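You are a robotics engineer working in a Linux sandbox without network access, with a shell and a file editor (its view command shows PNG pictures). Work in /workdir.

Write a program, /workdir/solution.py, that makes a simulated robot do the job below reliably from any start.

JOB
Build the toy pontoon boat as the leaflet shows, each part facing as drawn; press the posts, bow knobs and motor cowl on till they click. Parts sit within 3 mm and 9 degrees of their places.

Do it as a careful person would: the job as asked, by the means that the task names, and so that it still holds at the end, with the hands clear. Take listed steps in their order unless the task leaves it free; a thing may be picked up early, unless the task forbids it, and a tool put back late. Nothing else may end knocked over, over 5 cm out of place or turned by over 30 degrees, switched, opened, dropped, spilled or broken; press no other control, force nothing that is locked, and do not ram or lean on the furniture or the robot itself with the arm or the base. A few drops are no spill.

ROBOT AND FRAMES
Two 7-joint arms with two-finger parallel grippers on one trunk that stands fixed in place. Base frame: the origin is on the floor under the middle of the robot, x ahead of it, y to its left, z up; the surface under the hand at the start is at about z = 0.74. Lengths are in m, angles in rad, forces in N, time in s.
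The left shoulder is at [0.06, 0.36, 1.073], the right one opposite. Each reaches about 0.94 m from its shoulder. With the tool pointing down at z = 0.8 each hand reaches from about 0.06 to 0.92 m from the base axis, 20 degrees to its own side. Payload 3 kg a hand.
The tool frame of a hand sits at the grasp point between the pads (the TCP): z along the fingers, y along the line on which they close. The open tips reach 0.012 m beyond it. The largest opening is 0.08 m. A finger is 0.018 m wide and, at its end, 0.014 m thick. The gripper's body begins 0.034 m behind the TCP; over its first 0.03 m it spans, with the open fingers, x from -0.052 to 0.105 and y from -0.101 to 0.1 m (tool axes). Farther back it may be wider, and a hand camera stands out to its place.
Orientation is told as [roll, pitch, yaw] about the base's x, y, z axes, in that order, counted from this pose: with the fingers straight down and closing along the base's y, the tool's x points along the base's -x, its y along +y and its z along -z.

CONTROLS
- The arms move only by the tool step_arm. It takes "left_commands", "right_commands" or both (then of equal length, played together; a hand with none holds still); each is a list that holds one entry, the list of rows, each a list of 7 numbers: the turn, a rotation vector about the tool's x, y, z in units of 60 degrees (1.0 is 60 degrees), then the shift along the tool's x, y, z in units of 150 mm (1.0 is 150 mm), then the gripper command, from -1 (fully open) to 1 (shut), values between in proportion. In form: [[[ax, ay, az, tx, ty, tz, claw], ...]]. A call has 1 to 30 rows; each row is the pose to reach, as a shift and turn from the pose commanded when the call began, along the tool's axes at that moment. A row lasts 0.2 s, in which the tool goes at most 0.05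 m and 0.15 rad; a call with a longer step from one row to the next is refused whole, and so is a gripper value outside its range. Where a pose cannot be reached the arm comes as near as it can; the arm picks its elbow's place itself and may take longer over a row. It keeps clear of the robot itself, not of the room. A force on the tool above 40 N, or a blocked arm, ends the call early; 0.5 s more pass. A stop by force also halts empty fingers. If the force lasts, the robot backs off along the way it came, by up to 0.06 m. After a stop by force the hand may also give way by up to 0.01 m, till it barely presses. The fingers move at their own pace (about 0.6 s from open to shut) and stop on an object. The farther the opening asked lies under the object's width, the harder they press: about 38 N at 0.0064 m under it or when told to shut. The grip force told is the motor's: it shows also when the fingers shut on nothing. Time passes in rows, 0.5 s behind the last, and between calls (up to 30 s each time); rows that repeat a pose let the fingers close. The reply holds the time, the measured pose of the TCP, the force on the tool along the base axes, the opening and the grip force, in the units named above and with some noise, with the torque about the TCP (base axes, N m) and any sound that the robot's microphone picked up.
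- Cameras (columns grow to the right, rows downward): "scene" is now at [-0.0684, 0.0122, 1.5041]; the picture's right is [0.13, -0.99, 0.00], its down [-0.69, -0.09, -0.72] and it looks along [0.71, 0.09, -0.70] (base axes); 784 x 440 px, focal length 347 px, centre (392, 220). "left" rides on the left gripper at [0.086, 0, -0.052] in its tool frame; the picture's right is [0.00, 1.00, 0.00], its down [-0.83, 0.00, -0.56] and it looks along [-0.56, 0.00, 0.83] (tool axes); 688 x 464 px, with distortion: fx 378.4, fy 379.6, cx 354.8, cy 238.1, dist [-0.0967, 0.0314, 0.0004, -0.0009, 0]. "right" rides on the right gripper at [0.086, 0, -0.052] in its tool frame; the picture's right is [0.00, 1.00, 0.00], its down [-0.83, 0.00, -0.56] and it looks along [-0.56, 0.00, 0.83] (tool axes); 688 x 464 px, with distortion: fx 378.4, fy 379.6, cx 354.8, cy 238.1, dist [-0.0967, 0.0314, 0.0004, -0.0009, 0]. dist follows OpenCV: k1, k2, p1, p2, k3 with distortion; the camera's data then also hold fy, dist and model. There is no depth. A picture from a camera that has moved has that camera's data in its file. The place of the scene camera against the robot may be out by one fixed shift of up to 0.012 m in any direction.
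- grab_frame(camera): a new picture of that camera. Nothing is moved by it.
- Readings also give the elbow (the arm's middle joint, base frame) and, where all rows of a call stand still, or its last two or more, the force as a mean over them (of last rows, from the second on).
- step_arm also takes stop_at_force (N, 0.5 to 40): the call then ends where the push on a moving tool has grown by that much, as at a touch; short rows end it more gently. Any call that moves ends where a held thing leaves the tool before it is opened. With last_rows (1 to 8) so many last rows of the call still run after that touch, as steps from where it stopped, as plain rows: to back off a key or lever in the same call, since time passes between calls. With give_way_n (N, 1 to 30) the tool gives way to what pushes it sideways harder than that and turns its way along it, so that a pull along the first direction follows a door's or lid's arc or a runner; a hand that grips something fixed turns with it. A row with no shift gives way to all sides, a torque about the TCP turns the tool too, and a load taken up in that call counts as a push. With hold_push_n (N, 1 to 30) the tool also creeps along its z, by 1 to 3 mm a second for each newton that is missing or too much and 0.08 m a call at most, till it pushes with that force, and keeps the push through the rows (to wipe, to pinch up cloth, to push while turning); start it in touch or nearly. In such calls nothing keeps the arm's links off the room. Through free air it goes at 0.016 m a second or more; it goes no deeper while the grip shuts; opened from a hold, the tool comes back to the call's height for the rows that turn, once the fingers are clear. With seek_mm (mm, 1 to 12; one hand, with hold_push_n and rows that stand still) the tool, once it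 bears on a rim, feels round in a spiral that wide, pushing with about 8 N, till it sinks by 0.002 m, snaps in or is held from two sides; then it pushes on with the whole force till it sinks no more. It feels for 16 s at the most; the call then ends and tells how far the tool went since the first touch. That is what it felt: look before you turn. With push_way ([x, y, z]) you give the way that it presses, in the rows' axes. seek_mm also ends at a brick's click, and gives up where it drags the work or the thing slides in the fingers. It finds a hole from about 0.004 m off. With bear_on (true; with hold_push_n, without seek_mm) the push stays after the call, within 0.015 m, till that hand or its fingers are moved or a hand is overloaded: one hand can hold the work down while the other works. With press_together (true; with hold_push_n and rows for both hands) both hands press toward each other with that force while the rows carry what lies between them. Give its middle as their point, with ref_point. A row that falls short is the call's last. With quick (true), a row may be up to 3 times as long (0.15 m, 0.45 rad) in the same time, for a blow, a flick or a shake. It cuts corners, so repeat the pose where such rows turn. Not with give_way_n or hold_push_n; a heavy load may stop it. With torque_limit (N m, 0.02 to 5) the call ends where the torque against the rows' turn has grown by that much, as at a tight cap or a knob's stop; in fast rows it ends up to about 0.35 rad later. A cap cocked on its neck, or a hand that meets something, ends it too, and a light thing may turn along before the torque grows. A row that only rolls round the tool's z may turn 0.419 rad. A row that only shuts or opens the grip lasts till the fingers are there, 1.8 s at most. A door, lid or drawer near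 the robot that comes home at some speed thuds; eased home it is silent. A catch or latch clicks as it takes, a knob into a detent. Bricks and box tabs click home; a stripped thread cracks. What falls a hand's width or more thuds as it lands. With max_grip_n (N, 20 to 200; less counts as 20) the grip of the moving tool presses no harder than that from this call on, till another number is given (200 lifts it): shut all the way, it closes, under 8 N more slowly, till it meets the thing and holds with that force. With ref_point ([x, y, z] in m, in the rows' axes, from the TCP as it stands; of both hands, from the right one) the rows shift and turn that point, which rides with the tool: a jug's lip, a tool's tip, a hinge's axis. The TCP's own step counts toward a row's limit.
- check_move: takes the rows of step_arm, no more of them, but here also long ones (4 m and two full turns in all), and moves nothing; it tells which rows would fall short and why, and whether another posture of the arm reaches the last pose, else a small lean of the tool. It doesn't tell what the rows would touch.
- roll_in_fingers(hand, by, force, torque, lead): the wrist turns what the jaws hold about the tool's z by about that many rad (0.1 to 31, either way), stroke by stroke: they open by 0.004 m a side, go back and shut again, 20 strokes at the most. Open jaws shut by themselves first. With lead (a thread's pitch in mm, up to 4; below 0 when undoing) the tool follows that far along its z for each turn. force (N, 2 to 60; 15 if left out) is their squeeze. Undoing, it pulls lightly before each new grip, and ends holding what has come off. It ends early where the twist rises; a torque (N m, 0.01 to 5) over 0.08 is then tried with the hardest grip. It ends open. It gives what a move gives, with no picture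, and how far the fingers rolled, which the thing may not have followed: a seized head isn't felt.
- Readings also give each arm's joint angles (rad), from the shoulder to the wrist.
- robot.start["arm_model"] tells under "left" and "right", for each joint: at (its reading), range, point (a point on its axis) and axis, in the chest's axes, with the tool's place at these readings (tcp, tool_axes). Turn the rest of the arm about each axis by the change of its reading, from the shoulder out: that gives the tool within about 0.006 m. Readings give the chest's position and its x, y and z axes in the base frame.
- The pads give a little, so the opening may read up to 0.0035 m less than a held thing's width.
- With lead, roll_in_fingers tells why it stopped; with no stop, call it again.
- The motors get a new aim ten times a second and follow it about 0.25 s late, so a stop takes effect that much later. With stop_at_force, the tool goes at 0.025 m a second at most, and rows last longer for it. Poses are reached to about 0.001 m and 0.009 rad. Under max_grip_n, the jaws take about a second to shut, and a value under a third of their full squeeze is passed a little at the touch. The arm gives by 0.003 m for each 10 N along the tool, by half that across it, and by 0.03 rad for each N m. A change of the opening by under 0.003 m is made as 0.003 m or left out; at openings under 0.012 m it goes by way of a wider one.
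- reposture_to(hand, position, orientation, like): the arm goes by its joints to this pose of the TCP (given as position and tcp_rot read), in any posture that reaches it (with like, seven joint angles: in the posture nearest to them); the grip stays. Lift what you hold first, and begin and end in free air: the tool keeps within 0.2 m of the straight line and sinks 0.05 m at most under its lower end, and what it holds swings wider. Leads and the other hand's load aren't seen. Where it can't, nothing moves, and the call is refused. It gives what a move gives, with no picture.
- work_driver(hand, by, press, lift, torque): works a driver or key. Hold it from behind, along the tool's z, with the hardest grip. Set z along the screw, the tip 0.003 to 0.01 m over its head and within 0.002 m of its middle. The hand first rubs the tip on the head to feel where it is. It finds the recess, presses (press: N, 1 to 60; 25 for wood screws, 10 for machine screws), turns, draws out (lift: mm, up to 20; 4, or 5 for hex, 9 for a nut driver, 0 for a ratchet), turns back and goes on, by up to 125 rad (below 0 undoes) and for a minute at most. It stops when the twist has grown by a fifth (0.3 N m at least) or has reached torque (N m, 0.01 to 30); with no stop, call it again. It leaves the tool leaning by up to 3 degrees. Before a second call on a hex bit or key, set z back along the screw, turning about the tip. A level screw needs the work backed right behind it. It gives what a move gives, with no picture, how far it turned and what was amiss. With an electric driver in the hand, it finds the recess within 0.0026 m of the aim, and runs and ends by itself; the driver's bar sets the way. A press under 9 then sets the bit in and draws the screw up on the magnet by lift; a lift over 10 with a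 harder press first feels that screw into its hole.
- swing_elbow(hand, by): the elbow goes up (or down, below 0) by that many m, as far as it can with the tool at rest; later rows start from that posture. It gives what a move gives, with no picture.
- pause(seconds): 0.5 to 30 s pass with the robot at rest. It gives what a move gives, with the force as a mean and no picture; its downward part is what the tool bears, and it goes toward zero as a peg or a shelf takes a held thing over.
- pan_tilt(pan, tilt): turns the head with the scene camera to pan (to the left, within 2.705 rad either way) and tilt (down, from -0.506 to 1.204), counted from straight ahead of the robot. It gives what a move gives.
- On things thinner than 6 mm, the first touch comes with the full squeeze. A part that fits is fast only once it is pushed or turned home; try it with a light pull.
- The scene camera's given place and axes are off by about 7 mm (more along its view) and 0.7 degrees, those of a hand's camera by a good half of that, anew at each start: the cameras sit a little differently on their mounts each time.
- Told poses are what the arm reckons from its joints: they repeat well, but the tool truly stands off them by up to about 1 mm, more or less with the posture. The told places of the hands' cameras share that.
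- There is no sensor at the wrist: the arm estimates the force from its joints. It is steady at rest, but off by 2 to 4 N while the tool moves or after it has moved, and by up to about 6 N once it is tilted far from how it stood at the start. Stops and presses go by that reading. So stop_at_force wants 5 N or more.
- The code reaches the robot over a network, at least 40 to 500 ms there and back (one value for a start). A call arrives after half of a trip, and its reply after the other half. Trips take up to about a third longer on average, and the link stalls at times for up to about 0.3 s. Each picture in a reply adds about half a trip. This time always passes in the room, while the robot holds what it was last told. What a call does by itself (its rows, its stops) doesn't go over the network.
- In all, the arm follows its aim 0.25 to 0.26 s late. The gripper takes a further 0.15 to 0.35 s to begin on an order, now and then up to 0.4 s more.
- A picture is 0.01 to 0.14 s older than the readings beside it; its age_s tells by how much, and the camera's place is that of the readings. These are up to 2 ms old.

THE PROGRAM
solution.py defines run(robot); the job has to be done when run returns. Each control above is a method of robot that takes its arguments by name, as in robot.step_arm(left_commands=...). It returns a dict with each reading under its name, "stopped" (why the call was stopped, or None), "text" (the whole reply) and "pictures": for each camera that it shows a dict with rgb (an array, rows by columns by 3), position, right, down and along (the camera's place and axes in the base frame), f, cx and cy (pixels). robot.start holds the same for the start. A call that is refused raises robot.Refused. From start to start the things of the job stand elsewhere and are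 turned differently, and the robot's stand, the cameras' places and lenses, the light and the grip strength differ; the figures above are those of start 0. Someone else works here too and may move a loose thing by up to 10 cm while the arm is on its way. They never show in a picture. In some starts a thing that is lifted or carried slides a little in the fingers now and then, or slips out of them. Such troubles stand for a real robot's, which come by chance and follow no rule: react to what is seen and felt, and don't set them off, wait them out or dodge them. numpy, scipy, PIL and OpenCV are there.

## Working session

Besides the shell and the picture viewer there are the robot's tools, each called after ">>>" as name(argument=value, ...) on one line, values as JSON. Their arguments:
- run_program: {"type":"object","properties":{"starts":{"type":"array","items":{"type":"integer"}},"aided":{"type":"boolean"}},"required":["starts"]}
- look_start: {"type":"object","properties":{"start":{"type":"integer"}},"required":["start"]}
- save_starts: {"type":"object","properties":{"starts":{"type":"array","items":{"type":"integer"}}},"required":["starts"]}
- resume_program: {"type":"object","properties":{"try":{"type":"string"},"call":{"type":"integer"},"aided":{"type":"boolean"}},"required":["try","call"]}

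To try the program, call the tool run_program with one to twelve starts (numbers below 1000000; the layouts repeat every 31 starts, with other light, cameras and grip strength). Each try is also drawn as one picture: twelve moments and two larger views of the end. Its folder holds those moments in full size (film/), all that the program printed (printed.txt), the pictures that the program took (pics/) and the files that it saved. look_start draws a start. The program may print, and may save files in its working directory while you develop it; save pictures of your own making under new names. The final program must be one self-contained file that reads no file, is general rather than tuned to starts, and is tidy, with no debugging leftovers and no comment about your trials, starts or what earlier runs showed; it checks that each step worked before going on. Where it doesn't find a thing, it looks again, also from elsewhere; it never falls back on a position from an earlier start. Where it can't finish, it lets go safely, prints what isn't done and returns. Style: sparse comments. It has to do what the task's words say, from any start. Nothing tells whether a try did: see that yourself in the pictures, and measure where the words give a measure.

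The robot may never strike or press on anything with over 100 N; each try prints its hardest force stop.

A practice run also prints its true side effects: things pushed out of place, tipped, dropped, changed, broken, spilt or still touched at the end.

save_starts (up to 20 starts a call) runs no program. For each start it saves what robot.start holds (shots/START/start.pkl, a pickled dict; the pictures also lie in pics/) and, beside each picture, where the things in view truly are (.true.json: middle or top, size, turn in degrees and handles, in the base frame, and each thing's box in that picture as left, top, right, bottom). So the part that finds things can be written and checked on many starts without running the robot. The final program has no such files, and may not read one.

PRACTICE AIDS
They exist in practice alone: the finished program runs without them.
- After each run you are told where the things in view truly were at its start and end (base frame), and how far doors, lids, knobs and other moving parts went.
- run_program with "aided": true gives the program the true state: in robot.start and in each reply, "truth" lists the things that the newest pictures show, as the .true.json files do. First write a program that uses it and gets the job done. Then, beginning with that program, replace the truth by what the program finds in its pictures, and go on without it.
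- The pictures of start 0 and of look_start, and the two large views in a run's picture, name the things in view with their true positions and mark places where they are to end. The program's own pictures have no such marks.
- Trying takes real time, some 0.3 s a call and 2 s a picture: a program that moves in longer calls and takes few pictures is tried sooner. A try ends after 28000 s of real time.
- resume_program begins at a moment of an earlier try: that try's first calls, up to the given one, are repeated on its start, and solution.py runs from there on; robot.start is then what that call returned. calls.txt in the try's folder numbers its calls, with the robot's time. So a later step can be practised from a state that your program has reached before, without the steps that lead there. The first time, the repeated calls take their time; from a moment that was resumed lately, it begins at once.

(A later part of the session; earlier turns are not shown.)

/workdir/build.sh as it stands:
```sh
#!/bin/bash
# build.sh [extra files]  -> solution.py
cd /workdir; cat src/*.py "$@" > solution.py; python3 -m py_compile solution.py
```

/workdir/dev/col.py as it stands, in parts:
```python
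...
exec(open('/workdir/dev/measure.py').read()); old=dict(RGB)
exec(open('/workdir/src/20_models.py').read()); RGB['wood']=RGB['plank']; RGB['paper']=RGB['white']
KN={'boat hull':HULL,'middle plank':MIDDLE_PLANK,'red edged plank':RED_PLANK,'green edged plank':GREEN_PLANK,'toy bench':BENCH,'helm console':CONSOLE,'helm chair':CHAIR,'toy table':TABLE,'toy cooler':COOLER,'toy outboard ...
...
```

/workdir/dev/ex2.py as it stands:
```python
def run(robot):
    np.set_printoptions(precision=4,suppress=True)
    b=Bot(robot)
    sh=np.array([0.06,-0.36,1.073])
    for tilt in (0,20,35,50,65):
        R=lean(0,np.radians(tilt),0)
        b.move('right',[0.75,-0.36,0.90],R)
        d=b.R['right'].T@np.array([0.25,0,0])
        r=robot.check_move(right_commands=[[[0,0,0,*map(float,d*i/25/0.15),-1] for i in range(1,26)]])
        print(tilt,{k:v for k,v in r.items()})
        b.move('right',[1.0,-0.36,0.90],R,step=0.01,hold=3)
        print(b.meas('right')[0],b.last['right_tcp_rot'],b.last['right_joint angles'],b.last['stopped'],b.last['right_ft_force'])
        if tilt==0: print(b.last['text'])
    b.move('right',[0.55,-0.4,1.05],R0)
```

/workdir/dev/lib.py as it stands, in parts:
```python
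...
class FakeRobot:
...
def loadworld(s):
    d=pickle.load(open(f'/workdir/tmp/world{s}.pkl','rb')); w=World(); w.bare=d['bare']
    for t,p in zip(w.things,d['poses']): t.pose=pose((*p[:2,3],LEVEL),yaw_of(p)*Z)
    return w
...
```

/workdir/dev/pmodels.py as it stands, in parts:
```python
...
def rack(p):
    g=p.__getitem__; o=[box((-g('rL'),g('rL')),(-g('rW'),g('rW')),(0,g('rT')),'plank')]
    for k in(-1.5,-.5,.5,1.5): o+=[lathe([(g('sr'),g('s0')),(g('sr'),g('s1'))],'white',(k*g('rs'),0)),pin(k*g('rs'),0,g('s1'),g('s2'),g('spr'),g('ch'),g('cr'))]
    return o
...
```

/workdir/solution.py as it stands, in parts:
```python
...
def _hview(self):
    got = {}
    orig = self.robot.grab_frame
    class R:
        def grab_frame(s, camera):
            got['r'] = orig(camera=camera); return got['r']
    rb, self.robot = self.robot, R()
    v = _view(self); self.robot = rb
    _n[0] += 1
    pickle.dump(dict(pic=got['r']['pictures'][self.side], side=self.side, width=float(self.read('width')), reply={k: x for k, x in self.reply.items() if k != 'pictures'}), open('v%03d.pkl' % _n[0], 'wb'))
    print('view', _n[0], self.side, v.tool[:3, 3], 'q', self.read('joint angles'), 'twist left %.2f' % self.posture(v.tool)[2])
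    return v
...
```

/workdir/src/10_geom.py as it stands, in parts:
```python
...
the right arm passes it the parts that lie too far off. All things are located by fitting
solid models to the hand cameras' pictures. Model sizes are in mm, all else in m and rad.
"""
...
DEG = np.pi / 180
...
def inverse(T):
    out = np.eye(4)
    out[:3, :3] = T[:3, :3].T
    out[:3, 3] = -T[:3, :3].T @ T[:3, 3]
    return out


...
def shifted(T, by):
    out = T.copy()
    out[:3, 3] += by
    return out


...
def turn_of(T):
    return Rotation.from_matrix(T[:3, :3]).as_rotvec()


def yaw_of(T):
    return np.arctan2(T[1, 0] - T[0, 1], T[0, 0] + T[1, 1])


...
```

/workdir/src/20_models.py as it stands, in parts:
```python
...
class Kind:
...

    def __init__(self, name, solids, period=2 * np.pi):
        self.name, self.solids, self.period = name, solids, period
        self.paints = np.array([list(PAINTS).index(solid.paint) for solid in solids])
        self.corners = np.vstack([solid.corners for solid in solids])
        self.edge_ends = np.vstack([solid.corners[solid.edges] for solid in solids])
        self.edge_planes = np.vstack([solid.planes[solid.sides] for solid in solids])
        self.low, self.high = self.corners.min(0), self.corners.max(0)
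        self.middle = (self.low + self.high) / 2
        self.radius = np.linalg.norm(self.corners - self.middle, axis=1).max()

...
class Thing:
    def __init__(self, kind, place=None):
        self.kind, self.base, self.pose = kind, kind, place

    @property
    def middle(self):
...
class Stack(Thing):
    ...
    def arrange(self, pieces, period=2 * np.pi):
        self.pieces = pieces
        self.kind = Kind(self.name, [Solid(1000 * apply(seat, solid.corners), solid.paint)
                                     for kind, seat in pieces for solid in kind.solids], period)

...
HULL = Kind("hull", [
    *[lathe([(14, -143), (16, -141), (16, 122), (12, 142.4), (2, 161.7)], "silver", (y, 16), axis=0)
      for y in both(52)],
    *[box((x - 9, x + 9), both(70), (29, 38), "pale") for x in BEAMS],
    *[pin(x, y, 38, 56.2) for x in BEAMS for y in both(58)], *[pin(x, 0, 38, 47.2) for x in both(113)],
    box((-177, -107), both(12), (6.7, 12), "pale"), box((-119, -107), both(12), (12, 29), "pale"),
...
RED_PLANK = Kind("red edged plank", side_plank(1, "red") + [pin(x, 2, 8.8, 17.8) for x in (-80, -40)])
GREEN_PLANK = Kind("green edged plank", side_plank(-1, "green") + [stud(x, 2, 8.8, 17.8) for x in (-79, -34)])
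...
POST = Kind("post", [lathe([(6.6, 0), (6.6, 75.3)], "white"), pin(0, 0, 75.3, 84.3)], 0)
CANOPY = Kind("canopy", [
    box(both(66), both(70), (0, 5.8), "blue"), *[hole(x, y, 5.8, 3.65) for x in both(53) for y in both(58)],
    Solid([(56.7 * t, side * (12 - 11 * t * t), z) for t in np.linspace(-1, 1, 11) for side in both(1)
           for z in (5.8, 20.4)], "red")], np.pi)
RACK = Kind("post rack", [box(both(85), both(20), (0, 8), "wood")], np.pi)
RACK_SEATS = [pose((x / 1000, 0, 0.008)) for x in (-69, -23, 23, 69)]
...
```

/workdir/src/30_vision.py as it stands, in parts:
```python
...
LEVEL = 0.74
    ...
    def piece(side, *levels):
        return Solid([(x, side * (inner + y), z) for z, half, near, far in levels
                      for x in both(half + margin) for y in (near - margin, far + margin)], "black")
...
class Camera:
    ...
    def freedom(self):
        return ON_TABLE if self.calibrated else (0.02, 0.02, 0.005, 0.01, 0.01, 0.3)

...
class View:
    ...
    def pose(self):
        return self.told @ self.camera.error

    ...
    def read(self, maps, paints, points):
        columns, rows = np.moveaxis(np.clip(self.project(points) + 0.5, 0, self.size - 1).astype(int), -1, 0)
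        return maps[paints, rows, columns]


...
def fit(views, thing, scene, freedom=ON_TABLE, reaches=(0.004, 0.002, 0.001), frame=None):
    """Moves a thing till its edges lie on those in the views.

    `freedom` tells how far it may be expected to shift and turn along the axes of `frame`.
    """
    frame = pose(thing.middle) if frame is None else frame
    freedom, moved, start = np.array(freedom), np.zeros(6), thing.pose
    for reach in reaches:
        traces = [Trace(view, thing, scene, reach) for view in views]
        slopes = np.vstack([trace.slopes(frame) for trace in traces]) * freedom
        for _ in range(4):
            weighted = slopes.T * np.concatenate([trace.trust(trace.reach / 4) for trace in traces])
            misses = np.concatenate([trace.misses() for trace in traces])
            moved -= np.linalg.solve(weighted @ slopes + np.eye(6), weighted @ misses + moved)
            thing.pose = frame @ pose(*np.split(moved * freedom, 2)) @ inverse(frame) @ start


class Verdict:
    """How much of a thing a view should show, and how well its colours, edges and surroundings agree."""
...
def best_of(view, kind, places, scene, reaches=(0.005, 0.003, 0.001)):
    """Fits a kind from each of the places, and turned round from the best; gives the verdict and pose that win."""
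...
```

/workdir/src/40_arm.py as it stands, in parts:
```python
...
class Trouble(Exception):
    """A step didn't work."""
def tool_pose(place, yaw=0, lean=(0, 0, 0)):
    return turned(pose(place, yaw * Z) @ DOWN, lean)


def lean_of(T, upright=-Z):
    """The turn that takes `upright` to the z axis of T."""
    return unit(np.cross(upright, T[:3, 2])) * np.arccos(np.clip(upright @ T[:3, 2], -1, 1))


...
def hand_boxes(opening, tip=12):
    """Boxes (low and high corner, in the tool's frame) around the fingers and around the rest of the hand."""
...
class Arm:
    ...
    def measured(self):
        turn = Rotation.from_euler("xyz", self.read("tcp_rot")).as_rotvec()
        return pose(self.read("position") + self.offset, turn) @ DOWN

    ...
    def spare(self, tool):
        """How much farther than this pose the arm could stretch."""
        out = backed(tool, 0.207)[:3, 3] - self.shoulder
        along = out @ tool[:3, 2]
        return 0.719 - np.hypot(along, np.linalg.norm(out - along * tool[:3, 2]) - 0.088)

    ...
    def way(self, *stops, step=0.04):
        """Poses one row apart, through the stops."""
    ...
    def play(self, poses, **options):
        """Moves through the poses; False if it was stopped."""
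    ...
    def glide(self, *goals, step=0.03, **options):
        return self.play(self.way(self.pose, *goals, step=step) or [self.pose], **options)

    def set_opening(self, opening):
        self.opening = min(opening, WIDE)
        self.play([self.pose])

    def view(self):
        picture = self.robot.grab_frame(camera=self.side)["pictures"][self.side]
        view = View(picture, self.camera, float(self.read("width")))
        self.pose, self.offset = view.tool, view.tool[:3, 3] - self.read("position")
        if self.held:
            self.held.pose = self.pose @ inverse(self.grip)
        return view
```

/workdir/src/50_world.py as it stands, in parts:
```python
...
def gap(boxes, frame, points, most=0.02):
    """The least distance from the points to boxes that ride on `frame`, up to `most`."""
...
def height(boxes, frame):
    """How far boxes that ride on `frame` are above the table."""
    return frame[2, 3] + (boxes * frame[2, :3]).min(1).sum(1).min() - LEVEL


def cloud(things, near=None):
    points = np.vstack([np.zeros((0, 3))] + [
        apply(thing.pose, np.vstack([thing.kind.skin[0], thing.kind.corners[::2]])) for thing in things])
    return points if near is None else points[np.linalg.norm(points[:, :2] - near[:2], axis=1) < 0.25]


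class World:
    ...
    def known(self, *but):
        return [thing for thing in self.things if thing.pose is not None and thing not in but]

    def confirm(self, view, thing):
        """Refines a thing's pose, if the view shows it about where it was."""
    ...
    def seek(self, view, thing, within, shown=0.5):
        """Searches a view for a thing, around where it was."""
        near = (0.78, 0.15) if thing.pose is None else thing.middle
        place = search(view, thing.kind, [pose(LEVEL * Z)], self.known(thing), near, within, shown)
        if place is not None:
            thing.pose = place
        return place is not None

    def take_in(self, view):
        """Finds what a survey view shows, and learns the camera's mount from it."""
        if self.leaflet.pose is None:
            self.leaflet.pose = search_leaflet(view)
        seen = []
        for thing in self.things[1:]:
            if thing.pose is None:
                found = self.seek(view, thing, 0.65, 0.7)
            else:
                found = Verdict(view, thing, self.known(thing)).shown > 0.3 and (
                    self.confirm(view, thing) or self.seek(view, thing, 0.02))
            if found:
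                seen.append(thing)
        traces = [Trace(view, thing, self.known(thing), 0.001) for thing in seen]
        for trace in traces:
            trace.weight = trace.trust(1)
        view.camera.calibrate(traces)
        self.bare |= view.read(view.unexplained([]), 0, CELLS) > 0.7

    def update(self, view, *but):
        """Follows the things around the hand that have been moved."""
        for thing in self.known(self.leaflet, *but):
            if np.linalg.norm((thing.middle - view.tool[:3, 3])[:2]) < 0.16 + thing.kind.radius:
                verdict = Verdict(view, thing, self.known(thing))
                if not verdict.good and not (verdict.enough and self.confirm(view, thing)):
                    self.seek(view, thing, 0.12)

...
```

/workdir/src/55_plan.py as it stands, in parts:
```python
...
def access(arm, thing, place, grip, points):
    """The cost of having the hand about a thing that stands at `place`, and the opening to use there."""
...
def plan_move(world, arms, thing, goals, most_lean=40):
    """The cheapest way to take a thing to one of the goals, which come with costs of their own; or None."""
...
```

View /workdir/tmp/m.png

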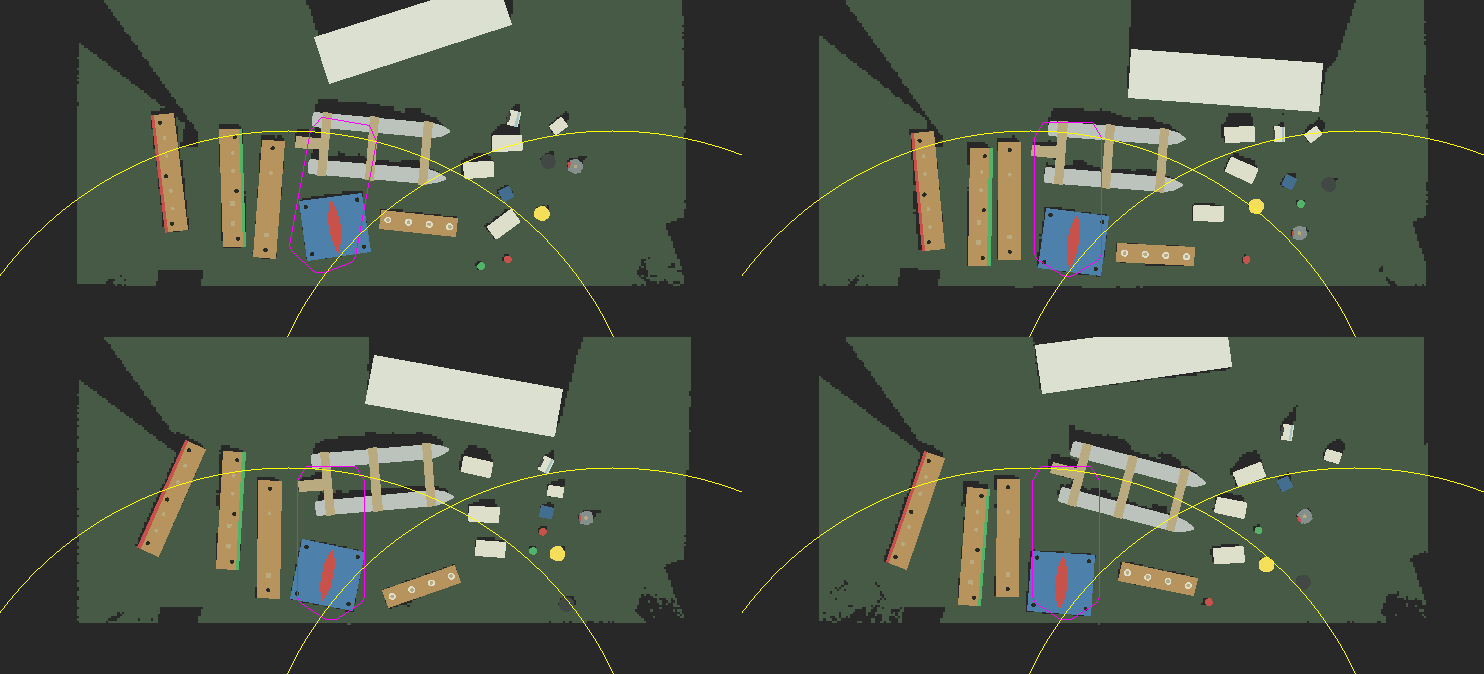

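```bash
cd /workdir; python3 - <<'E'
v=open('src/30_vision.py').read()
v=v.replace('''    freedom, moved, start = np.array(freedom), np.zeros(6), thing.pose
''','''    freedom, moved, start = np.array(freedom), np.zeros(6), thing.pose
    if not thing.kind.period and abs(start[:3, 2] @ frame[:3, 2]) > 0.7:
        freedom[5] = 0
''')
open('src/30_vision.py','w').write(v)
s=open('src/20_models.py').read()
s=s.replace('''        self.kind, self.base, self.pose = kind, kind, place
''','''        self.kind, self.base, self.pose = kind, kind, place
        self.stand = None
''')
open('src/20_models.py','w').write(s)
w=open('src/50_world.py').read()
w=w.replace('''    def take_in(self, view):''','''    def sight(self, view, thing):
        """Locates a thing closely, and brings its neighbours up to date."""
        self.update(view, thing)
        if thing.stand:
            thing.pose = self.rack.pose @ thing.stand[1]
        verdict, place = best_of(view, thing.kind, [thing.pose], self.known(thing))
        if verdict.good:
            thing.pose = place
        return verdict.good or self.seek(view, thing, 0.13)

    def take_in(self, view):''')
open('src/50_world.py','w').write(w)
E
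cat > src/60_job.py <<'E'


# ---------------------------------------------------------------- the job

SURVEY = {  # place of the TCP, yaw and forward lean in degrees
    "left": [((0.62, 0.15, 1.06), 0, 22), ((0.60, 0.52, 1.04), 0, -5), ((0.64, 0.62, 1.02), 80, 0),
             *[((0.68, 0.30, 0.91), yaw, 0) for yaw in (80, -5, -90, -175)]],
    "right": [((0.64, -0.12, 1.04), 0, 22), ((0.60, -0.16, 1.0), 0, -12),
              *[((0.72, -0.17, 0.91), yaw, 0) for yaw in (-70, 15, 100, 185)]]}
HOVER = 0.09
IN_HAND = (0.002, 0.002, 0.002, 0.02, 0.04, 0.02)


def apart(a, b):
    """Distance and angle between two poses."""
    return np.linalg.norm(a[:3, 3] - b[:3, 3]), np.linalg.norm(turn_of(inverse(a) @ b))


class Job:
    def __init__(self, robot):
        self.world = World()
        self.left, self.right = self.arms = Arm(robot, "left"), Arm(robot, "right")
        self.active = None

    def route(self, arm, goal):
        """The lowest way to a pose on which the hand and its load keep clear of all things."""
        points, boxes = cloud(self.world.known(arm.held)), np.vstack(hand_boxes(arm.opening))

        def room(tool):
            if not arm.held:
                return gap(boxes, tool, points)
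            bounds, load = np.array([[arm.held.kind.low, arm.held.kind.high]]), tool @ inverse(arm.grip)
            return min(gap(boxes, tool, points), gap(bounds, load, points), height(bounds, load))
        need = min(room(arm.pose), room(goal)) - 0.002
        for top, back in itertools.product(np.arange(min(arm.pose[2, 3], goal[2, 3]), 1.15, 0.02), (0, 0.08)):
            stops = [arm.pose, *(shifted(end, (-back, 0, max(0, top - end[2, 3]))) for end in (arm.pose, goal)), goal]
            legs = [arm.way(a, b, step=0.03 if arm.held else 0.04) for a, b in zip(stops, stops[1:])]
            poses = [tool for leg in legs if leg for tool in leg + leg[-1:]]
            if all(arm.spare(tool) > 0 and room(tool) >= need for tool in poses):
                return poses
        raise Trouble("no free way for the arm")

    def travel(self, arm, goal):
        for _ in range(3):
            if arm.play(self.route(arm, goal)):
                return
        raise Trouble("the arm is held up")

    def use(self, arm):
        """Leaves the table to one arm, and parks the other."""
        if arm is not self.active:
            other = self.right if arm is self.left else self.left
            self.travel(other, tool_pose((0.5, 0.6 * np.sign(other.shoulder[1]), 1.03)))
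            self.active = arm

    def survey(self):
        for arm in self.arms:
            self.use(arm)
            for place, yaw, lean in SURVEY[arm.side]:
                self.travel(arm, tool_pose(place, yaw * DEG, -lean * DEG * Y))
                self.world.take_in(arm.view())
            arm.camera.calibrated, arm.camera.traces = True, []

    def hunt(self, thing):
        raise Trouble(f"the {thing.kind.name} is lost")

    def pick(self, thing, plan):
        """Lifts a thing as planned; False if things have turned out otherwise."""
        arm, grip, planned = plan.arm, plan.grip, thing.pose
        self.use(arm)
        arm.opening = plan.opening
        self.travel(arm, shifted(thing.pose @ grip.pose, HOVER * Z))
        for above in (0.035, 0):
            found = self.world.sight(arm.view(), thing)
            cost, opening = access(arm, thing, thing.pose, grip, cloud(self.world.known(thing), thing.middle))
            shift, turn = apart(planned, thing.pose)
            if not found or cost == np.inf or shift > 0.01 or turn > 0.2:
                break
            arm.opening, tool = opening, thing.pose @ grip.pose
            arm.glide(shifted(tool, Z * (arm.pose[2, 3] - tool[2, 3])))
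            if not arm.glide(shifted(tool, above * Z), step=0.005 if not above else 0.02, stop_at_force=12):
                break
        else:
            arm.set_opening(0)
            if -0.005 < arm.read("width") - grip.width < 0.002:
                arm.held, arm.grip, thing.stand = thing, grip.pose, None
                arm.glide(shifted(arm.pose, 0.015 * Z), step=0.005)
                arm.glide(shifted(arm.pose, 0.03 * Z), step=0.015)
                return True
            arm.set_opening(opening)
        arm.glide(shifted(arm.pose, Z * max(0, (planned @ grip.pose)[2, 3] + HOVER - arm.pose[2, 3])))
        if not found:
            self.hunt(thing)
        return False

    def look_held(self, arm):
        """A view in which the held thing's place in the fingers has been measured."""
        view, thing = arm.view(), arm.held
        scene = self.world.known(thing)
        fit([view], thing, scene, IN_HAND, frame=view.tool)
        if not Verdict(view, thing, scene).good:
            raise Trouble(f"the {thing.kind.name} has slipped")
        arm.grip = inverse(thing.pose) @ view.tool
        return view

    def release(self, arm, width):
        arm.held = None
        arm.set_opening(width + 0.008)
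        arm.glide(shifted(arm.pose, 0.01 * Z), step=0.005)
        arm.glide(shifted(arm.pose, 0.06 * Z))

    def set_down(self, plan):
        arm, thing = plan.arm, plan.arm.held
        self.travel(arm, shifted(plan.goal @ arm.grip, 0.04 * Z))
        self.world.update(self.look_held(arm), thing)
        tool = plan.goal @ arm.grip
        arm.glide(shifted(tool, 0.04 * Z))
        arm.glide(shifted(tool, -0.001 * Z), step=0.005, stop_at_force=8)
        thing.pose = plan.goal
        self.release(arm, plan.grip.width)

    def move(self, thing, choose):
        for _ in range(5):
            plan = choose()
            if plan is None:
                raise Trouble(f"there is no way to move the {thing.kind.name}")
            if self.pick(thing, plan):
                return self.set_down(plan)
        raise Trouble(f"the {thing.kind.name} can't be picked up")

    def reach_left(self, arm, spots, points):
        """How far the arm could stretch beyond the farthest of these points, for a thing at each spot."""
        turns = Rotation.from_rotvec(spots[:, 2:3] * Z).as_matrix()[:, :2]
        return 0.8 - np.linalg.norm(spots[:, None, :2] + np.einsum("nij,kj->nki", turns, points) - arm.shoulder[:2], axis=2).max(1)

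    def goals(self, spots, costs, count=12):
        chosen = []
        for index in np.argsort(costs)[:3000]:
            x, y, yaw, _ = spots[index]
            goal = pose((x, y, LEVEL), yaw * Z)
            if len(chosen) < count and all(np.dot(apart(goal, other), (100, 4)) > 1 for other, _ in chosen):
                chosen.append((goal, costs[index]))
        return chosen

    def make_yard(self):
        """Brings the hull to where the left arm reaches all of it, and parks the canopy out of its way."""
        world = self.world
        canopy = next(thing for thing in world.things if thing.kind is CANOPY)
        spots = world.spots(HULL, np.arange(0, 360, 5) * DEG, world.boat, canopy)
        reach = self.reach_left(self.left, spots, np.array([step.seat[:3, 3] for step in STEPS]))
        yards = self.goals(spots, -3 * np.minimum(spots[:, 3] / 0.04, reach / 0.025) - 5 * np.minimum(reach, 0.06) + 4)
        world.things.append(Thing(HULL, yards[0][0]))
        spots = world.spots(CANOPY, np.arange(0, 360, 15) * DEG, canopy)
        world.things.pop()
        reach = self.reach_left(self.left, spots, np.zeros((1, 3)))
        goals = self.goals(spots, 4 - 3 * np.minimum(np.minimum(spots[:, 3], 0.06) / 0.04, reach / 0.02))
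        self.move(canopy, lambda: plan_move(world, [self.left], canopy, goals, 20))
        self.move(world.boat, lambda: plan_move(world, [self.left], world.boat, yards, 30))

    def stage(self, thing):
        """Puts a thing on a free spot from which it can be mounted."""
        spots = self.world.spots(thing.kind, np.arange(0, 360, 30) * DEG, thing)
        reach = np.minimum(*(self.reach_left(arm, spots, np.zeros((1, 3))) for arm in self.arms))
        goals = self.goals(spots, 4 - 3 * np.minimum(np.minimum(spots[:, 3], 0.09) / 0.05, reach / 0.025), 40)
        self.move(thing, lambda: plan_move(self.world, self.arms, thing, goals))

    def seats(self, step):
        period = step.kind.period or 30 * DEG
        lift = 0.007 * Z if step.kind in (RED_PLANK, GREEN_PLANK) else 0 * Z
        return [(shifted(self.world.boat.pose @ step.seat @ pose(turn=spin * Z), lift), 0)
                for spin in np.arange(0, 6.28, period)]

    def target(self, view, step):
        """Where the view shows the seat of this step."""
        world, boat = self.world, self.world.boat
        if not (world.confirm(view, boat) or world.seek(view, boat, 0.13, 0.2)):
            raise Trouble("the boat is not in sight")
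        return boat.pose @ step.seat

    def take(self, step):
        world = self.world
        if step.kind is POST and not any(thing.kind is POST for thing in world.things):
            *rest, piece = world.rack.pieces
            world.rack.arrange(rest)
            world.things.append(Thing(POST, world.rack.pose @ piece[1]))
            world.things[-1].stand = piece
        for _ in range(8):
            thing = min((thing for thing in world.known() if thing.kind is step.kind),
                        key=lambda thing: np.linalg.norm(thing.middle - self.left.shoulder))
            plan = plan_move(world, [self.left], thing, self.seats(step), 20)
            if plan is None or plan.cost > 2:
                self.stage(thing)
            elif self.pick(thing, plan):
                return plan
        raise Trouble(f"the {step.kind.name} can't be picked up")

    def mount(self, step):
        plan = self.take(step)
        world, arm, thing = self.world, plan.arm, plan.arm.held
        spin = pose(turn=yaw_of(inverse(world.boat.pose @ step.seat) @ plan.goal) * Z)
        entry = 0.018 if step.kind in (RED_PLANK, GREEN_PLANK) else 0.009
        self.travel(arm, shifted(plan.goal @ arm.grip, (entry + 0.03) * Z))
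        for above in (0.003, 0.003):
            seat = self.target(self.look_held(arm), step)
            tool = seat @ spin @ arm.grip
            arm.glide(shifted(tool, Z * (arm.pose[2, 3] - tool[2, 3])), shifted(tool, (entry + above) * Z), step=0.01)
        self.insert(arm, step, tool)
        self.release(arm, plan.grip.width)
        world.things.remove(thing)
        self.check(arm, step, plan)
        world.boat.arrange(world.boat.pieces + [(step.kind, step.seat)])

    def insert(self, arm, step, tool):
        arm.glide(shifted(tool, -0.004 * Z), step=0.001, stop_at_force=10)
        print("   down to %.1f" % (1e3 * (arm.measured()[2, 3] - tool[2, 3])), arm.read("ft_force"), arm.reply["stopped"], [l for l in arm.reply["text"].split("\n") if "sound" in l or "click" in l])
        if step.clicks:
            arm.glide(shifted(tool, -0.014 * Z), step=0.001, stop_at_force=28)
            print("   pressed to %.1f" % (1e3 * (arm.measured()[2, 3] - tool[2, 3])), arm.read("ft_force"), arm.reply["stopped"], [l for l in arm.reply["text"].split("\n") if "sound" in l or "click" in l])

    def check(self, arm, step, plan):
        view = arm.view()
        seat = self.target(view, step)
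        thing = Thing(step.kind, seat)
        fit([view], thing, self.world.known())
        verdict = Verdict(view, thing, self.world.known())
        off = inverse(seat) @ thing.pose
        print("   check", off[:3, 3] * 1e3, "%.1f" % (yaw_of(off) / DEG), "score %.2f" % verdict.score, verdict.good)

    def build(self):
        self.survey()
        self.make_yard()
        for step in STEPS:
            self.mount(step)


def run(robot):
    job = Job(robot)
    try:
        job.build()
    except Trouble as trouble:
        print("not done:", trouble)
E
cat > dev/hooks.py <<'E'


# ---- dev hooks
import pickle, time as _time, traceback
np.set_printoptions(precision=2, suppress=True, linewidth=200)
_n, _calls, _log = [0], [0], open('log.txt', 'w')
def log(*a):
    print('[%d]' % _calls[0], *a, file=_log, flush=True)
class _Robot:
    def __init__(s, r): s.r, s.start = r, r.start
    def __getattr__(s, name):
        def call(**kw):
            _calls[0] += 1
            out = getattr(s.r, name)(**kw); s.last = out
            extra = [l for l in out['text'].split('\n') if ':' not in l[:24] or 'sound' in l or 'heard' in l or 'stopped' in l]
            if name != 'grab_frame' and (extra or out['stopped']): log('   ', name, out['stopped'], extra)
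            return out
        return call
def _state(job):
    w = job.world
    return dict(things=[(t.base.name, t.pose, [(k.name, s) for k, s in t.pieces] if isinstance(t, Stack) else None, t.stand and t.stand[1]) for t in w.things], bare=np.packbits(w.bare),
                arms=[(a.camera.error, a.camera.calibrated, a.pose, a.opening, a.offset, a.grip, w.things.index(a.held) if a.held else None) for a in job.arms], active=job.active and job.active.side, call=_calls[0])
def _restore(job, st):
    w = job.world; kinds = {k.name: k for k in globals().values() if isinstance(k, Kind)}; w.things = []
    for name, p, pieces, stand in st['things']:
        t = {'leaflet': w.leaflet, 'hull': w.boat, 'post rack': w.rack}.get(name) or Thing(kinds[name])
        t.pose = p; w.things.append(t)
        if pieces: t.arrange([(kinds[k], s) for k, s in pieces], t.kind.period if len(pieces) == len(t.pieces) else 2 * np.pi)
        if stand is not None: t.stand = (POST, stand)
    w.bare = np.unpackbits(st['bare'])[:w.bare.size].reshape(w.bare.shape) > 0
    for a, (e, c, p, o, off, g, h) in zip(job.arms, st['arms']):
        a.camera.error, a.camera.calibrated, a.pose, a.opening, a.offset, a.grip, a.held = e, c, p, o, off, g, None if h is None else w.things[h]
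        if a.side == st['active']: job.active = a
    _calls[0] = st['call']
_job = [None]
def _wrap(cls, name, before=None, after=None):
    orig = getattr(cls, name)
    def f(self, *a, **k):
        if before: before(self, *a, **k)
        out = orig(self, *a, **k)
        if after: after(out, self, *a, **k)
        return out
    setattr(cls, name, f)
def _after_view(v, arm):
    _n[0] += 1; pic = dict(arm.robot.last['pictures'][arm.side]); pic['rgb'] = cv2.imencode('.png', pic['rgb'])[1]
    pickle.dump(dict(pic=pic, side=arm.side, width=float(arm.read('width')), state=_state(_job[0])), open('v%03d.pkl' % _n[0], 'wb'))
    log('view', _n[0], arm.side, (v.tool[:3, 3] * 1e3).round(1), 'q', arm.read('joint angles'), 'w %.1f' % (1e3 * arm.read('width')), 'cpu %.0f' % _time.process_time())
_wrap(Arm, 'view', after=_after_view)
_wrap(World, 'take_in', after=lambda o, w, v: log('   known', len(w.known()), 'traces', len(v.camera.traces[-1]), v.camera.error[:3, 3] * 1e3, turn_of(v.camera.error) / DEG))
def _pl(job, thing, plan):
    lean = np.linalg.norm(lean_of(thing.pose @ plan.grip.pose)) / DEG
    log('pick', thing.kind.name, plan.arm.side, 'at', (thing.pose[:3, 3] * 1e3).round(), 'yaw %.0f' % (yaw_of(thing.pose) / DEG), 'cost %.2f lean %.0f open %.0f' % (plan.cost, lean, plan.opening * 1e3), 'grip', plan.grip.pose[:3, 3] * 1e3, 'to', (plan.goal[:3, 3] * 1e3).round(), '%.0f' % (yaw_of(plan.goal) / DEG))
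_wrap(Job, 'pick', _pl, lambda o, job, thing, plan: log('   picked', o, 'w %.1f' % (1e3 * plan.arm.read('width')), plan.arm.read('ft_force')))
_g = [None]
def _bh(job, arm): _g[0] = arm.grip
def _ah(v, job, arm):
    d = inverse(arm.grip) @ _g[0]; vd = Verdict(v, arm.held, job.world.known(arm.held))
    log('   in hand moved', d[:3, 3] * 1e3, turn_of(d) / DEG, 'c%.2f p%.2f e%.2f f%.2f sh%.2f' % (vd.colour, vd.worst_paint, vd.edges, vd.fringe, vd.shown))
_wrap(Job, 'look_held', _bh, _ah)
def _at(seat, job, view, step):
    held = next((a.held for a in job.arms if a.held), None); vd = Verdict(view, job.world.boat, job.world.known(job.world.boat))
    log('   seat', seat[:3, 3] * 1e3, '%.2f' % (yaw_of(seat) / DEG), 'held off', held and (held.pose[:3, 3] - seat[:3, 3]) * 1e3, 'c%.2f p%.2f e%.2f f%.2f sh%.2f' % (vd.colour, vd.worst_paint, vd.edges, vd.fringe, vd.shown))
_wrap(Job, 'target', after=_at)
def _bm(job, step):
    i = next(i for i, s in enumerate(STEPS) if s is step); log('STEP', i, step.kind.name); print('step', i, step.kind.name, 'call', _calls[0])
    pickle.dump(_state(job), open('s%02d.pkl' % i, 'wb'))
_wrap(Job, 'mount', _bm)
_wrap(Job, '__init__', after=lambda o, job, r: _job.__setitem__(0, job))
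_run = run
def run(robot):
    try: _run(_Robot(robot))
    except Exception: log(traceback.format_exc()); print(traceback.format_exc()[-900:])
E
./build.sh dev/hooks.py
cat > dev/t_plan.py <<'E'
exec(open('/workdir/dev/lib.py').read())
for s in map(int,sys.argv[1:]):
    job=Job(FakeRobot(s)); job.world=w=loadworld(s); t0=time.time()
    def pick(thing,plan):
        print(f'  {thing.kind.name:18s}',plan.arm.side,'cost %.2f lean %.0f open %.0f'%(plan.cost,np.linalg.norm(lean_of(thing.pose@plan.grip.pose))/DEG,plan.opening*1e3),plan.grip.pose[:3,3]*1e3,'to',plan.goal[:2,3],round(yaw_of(plan.goal)/DEG),'t%.0f'%(time.time()-t0))
        a=plan.arm; a.held,a.grip=thing,plan.grip.pose; a.pose=shifted(thing.pose@a.grip,.045*Z); job.route(a,shifted(plan.goal@a.grip,.04*Z)); return True
    def set_down(plan): plan.arm.held.pose=plan.goal; plan.arm.held=None
    job.pick,job.set_down=pick,set_down
    try:
        job.make_yard()
        for st in STEPS:
            p=job.take(st); w.things.remove(p.arm.held); p.arm.held=None; w.boat.arrange(w.boat.pieces+[(st.kind,st.seat)])
    except Trouble as e: print('TROUBLE',e)
E
python3 dev/t_plan.py 0
```

```text
  canopy             left cost 1.23 lean 0 open 40 [ 0.  0. 20.] to [0.6  0.75] -90 t1
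  hull               left cost 1.55 lean 0 open 34 [-7.  0. 38.] to [0.695 0.27 ] -5 t1
  middle plank       left cost 1.25 lean 0 open 65 [50.  0. 15.] to [0.695 0.27 ] -5 t1
  red edged plank    left cost 0.96 lean 0 open 65 [ 0.  0. 15.] to [0.699 0.32 ] -5 t2
  green edged plank  left cost 1.71 lean 0 open 65 [30.  0. 15.] to [0.691 0.22 ] -5 t2
TROUBLE there is no way to move the cooler
```

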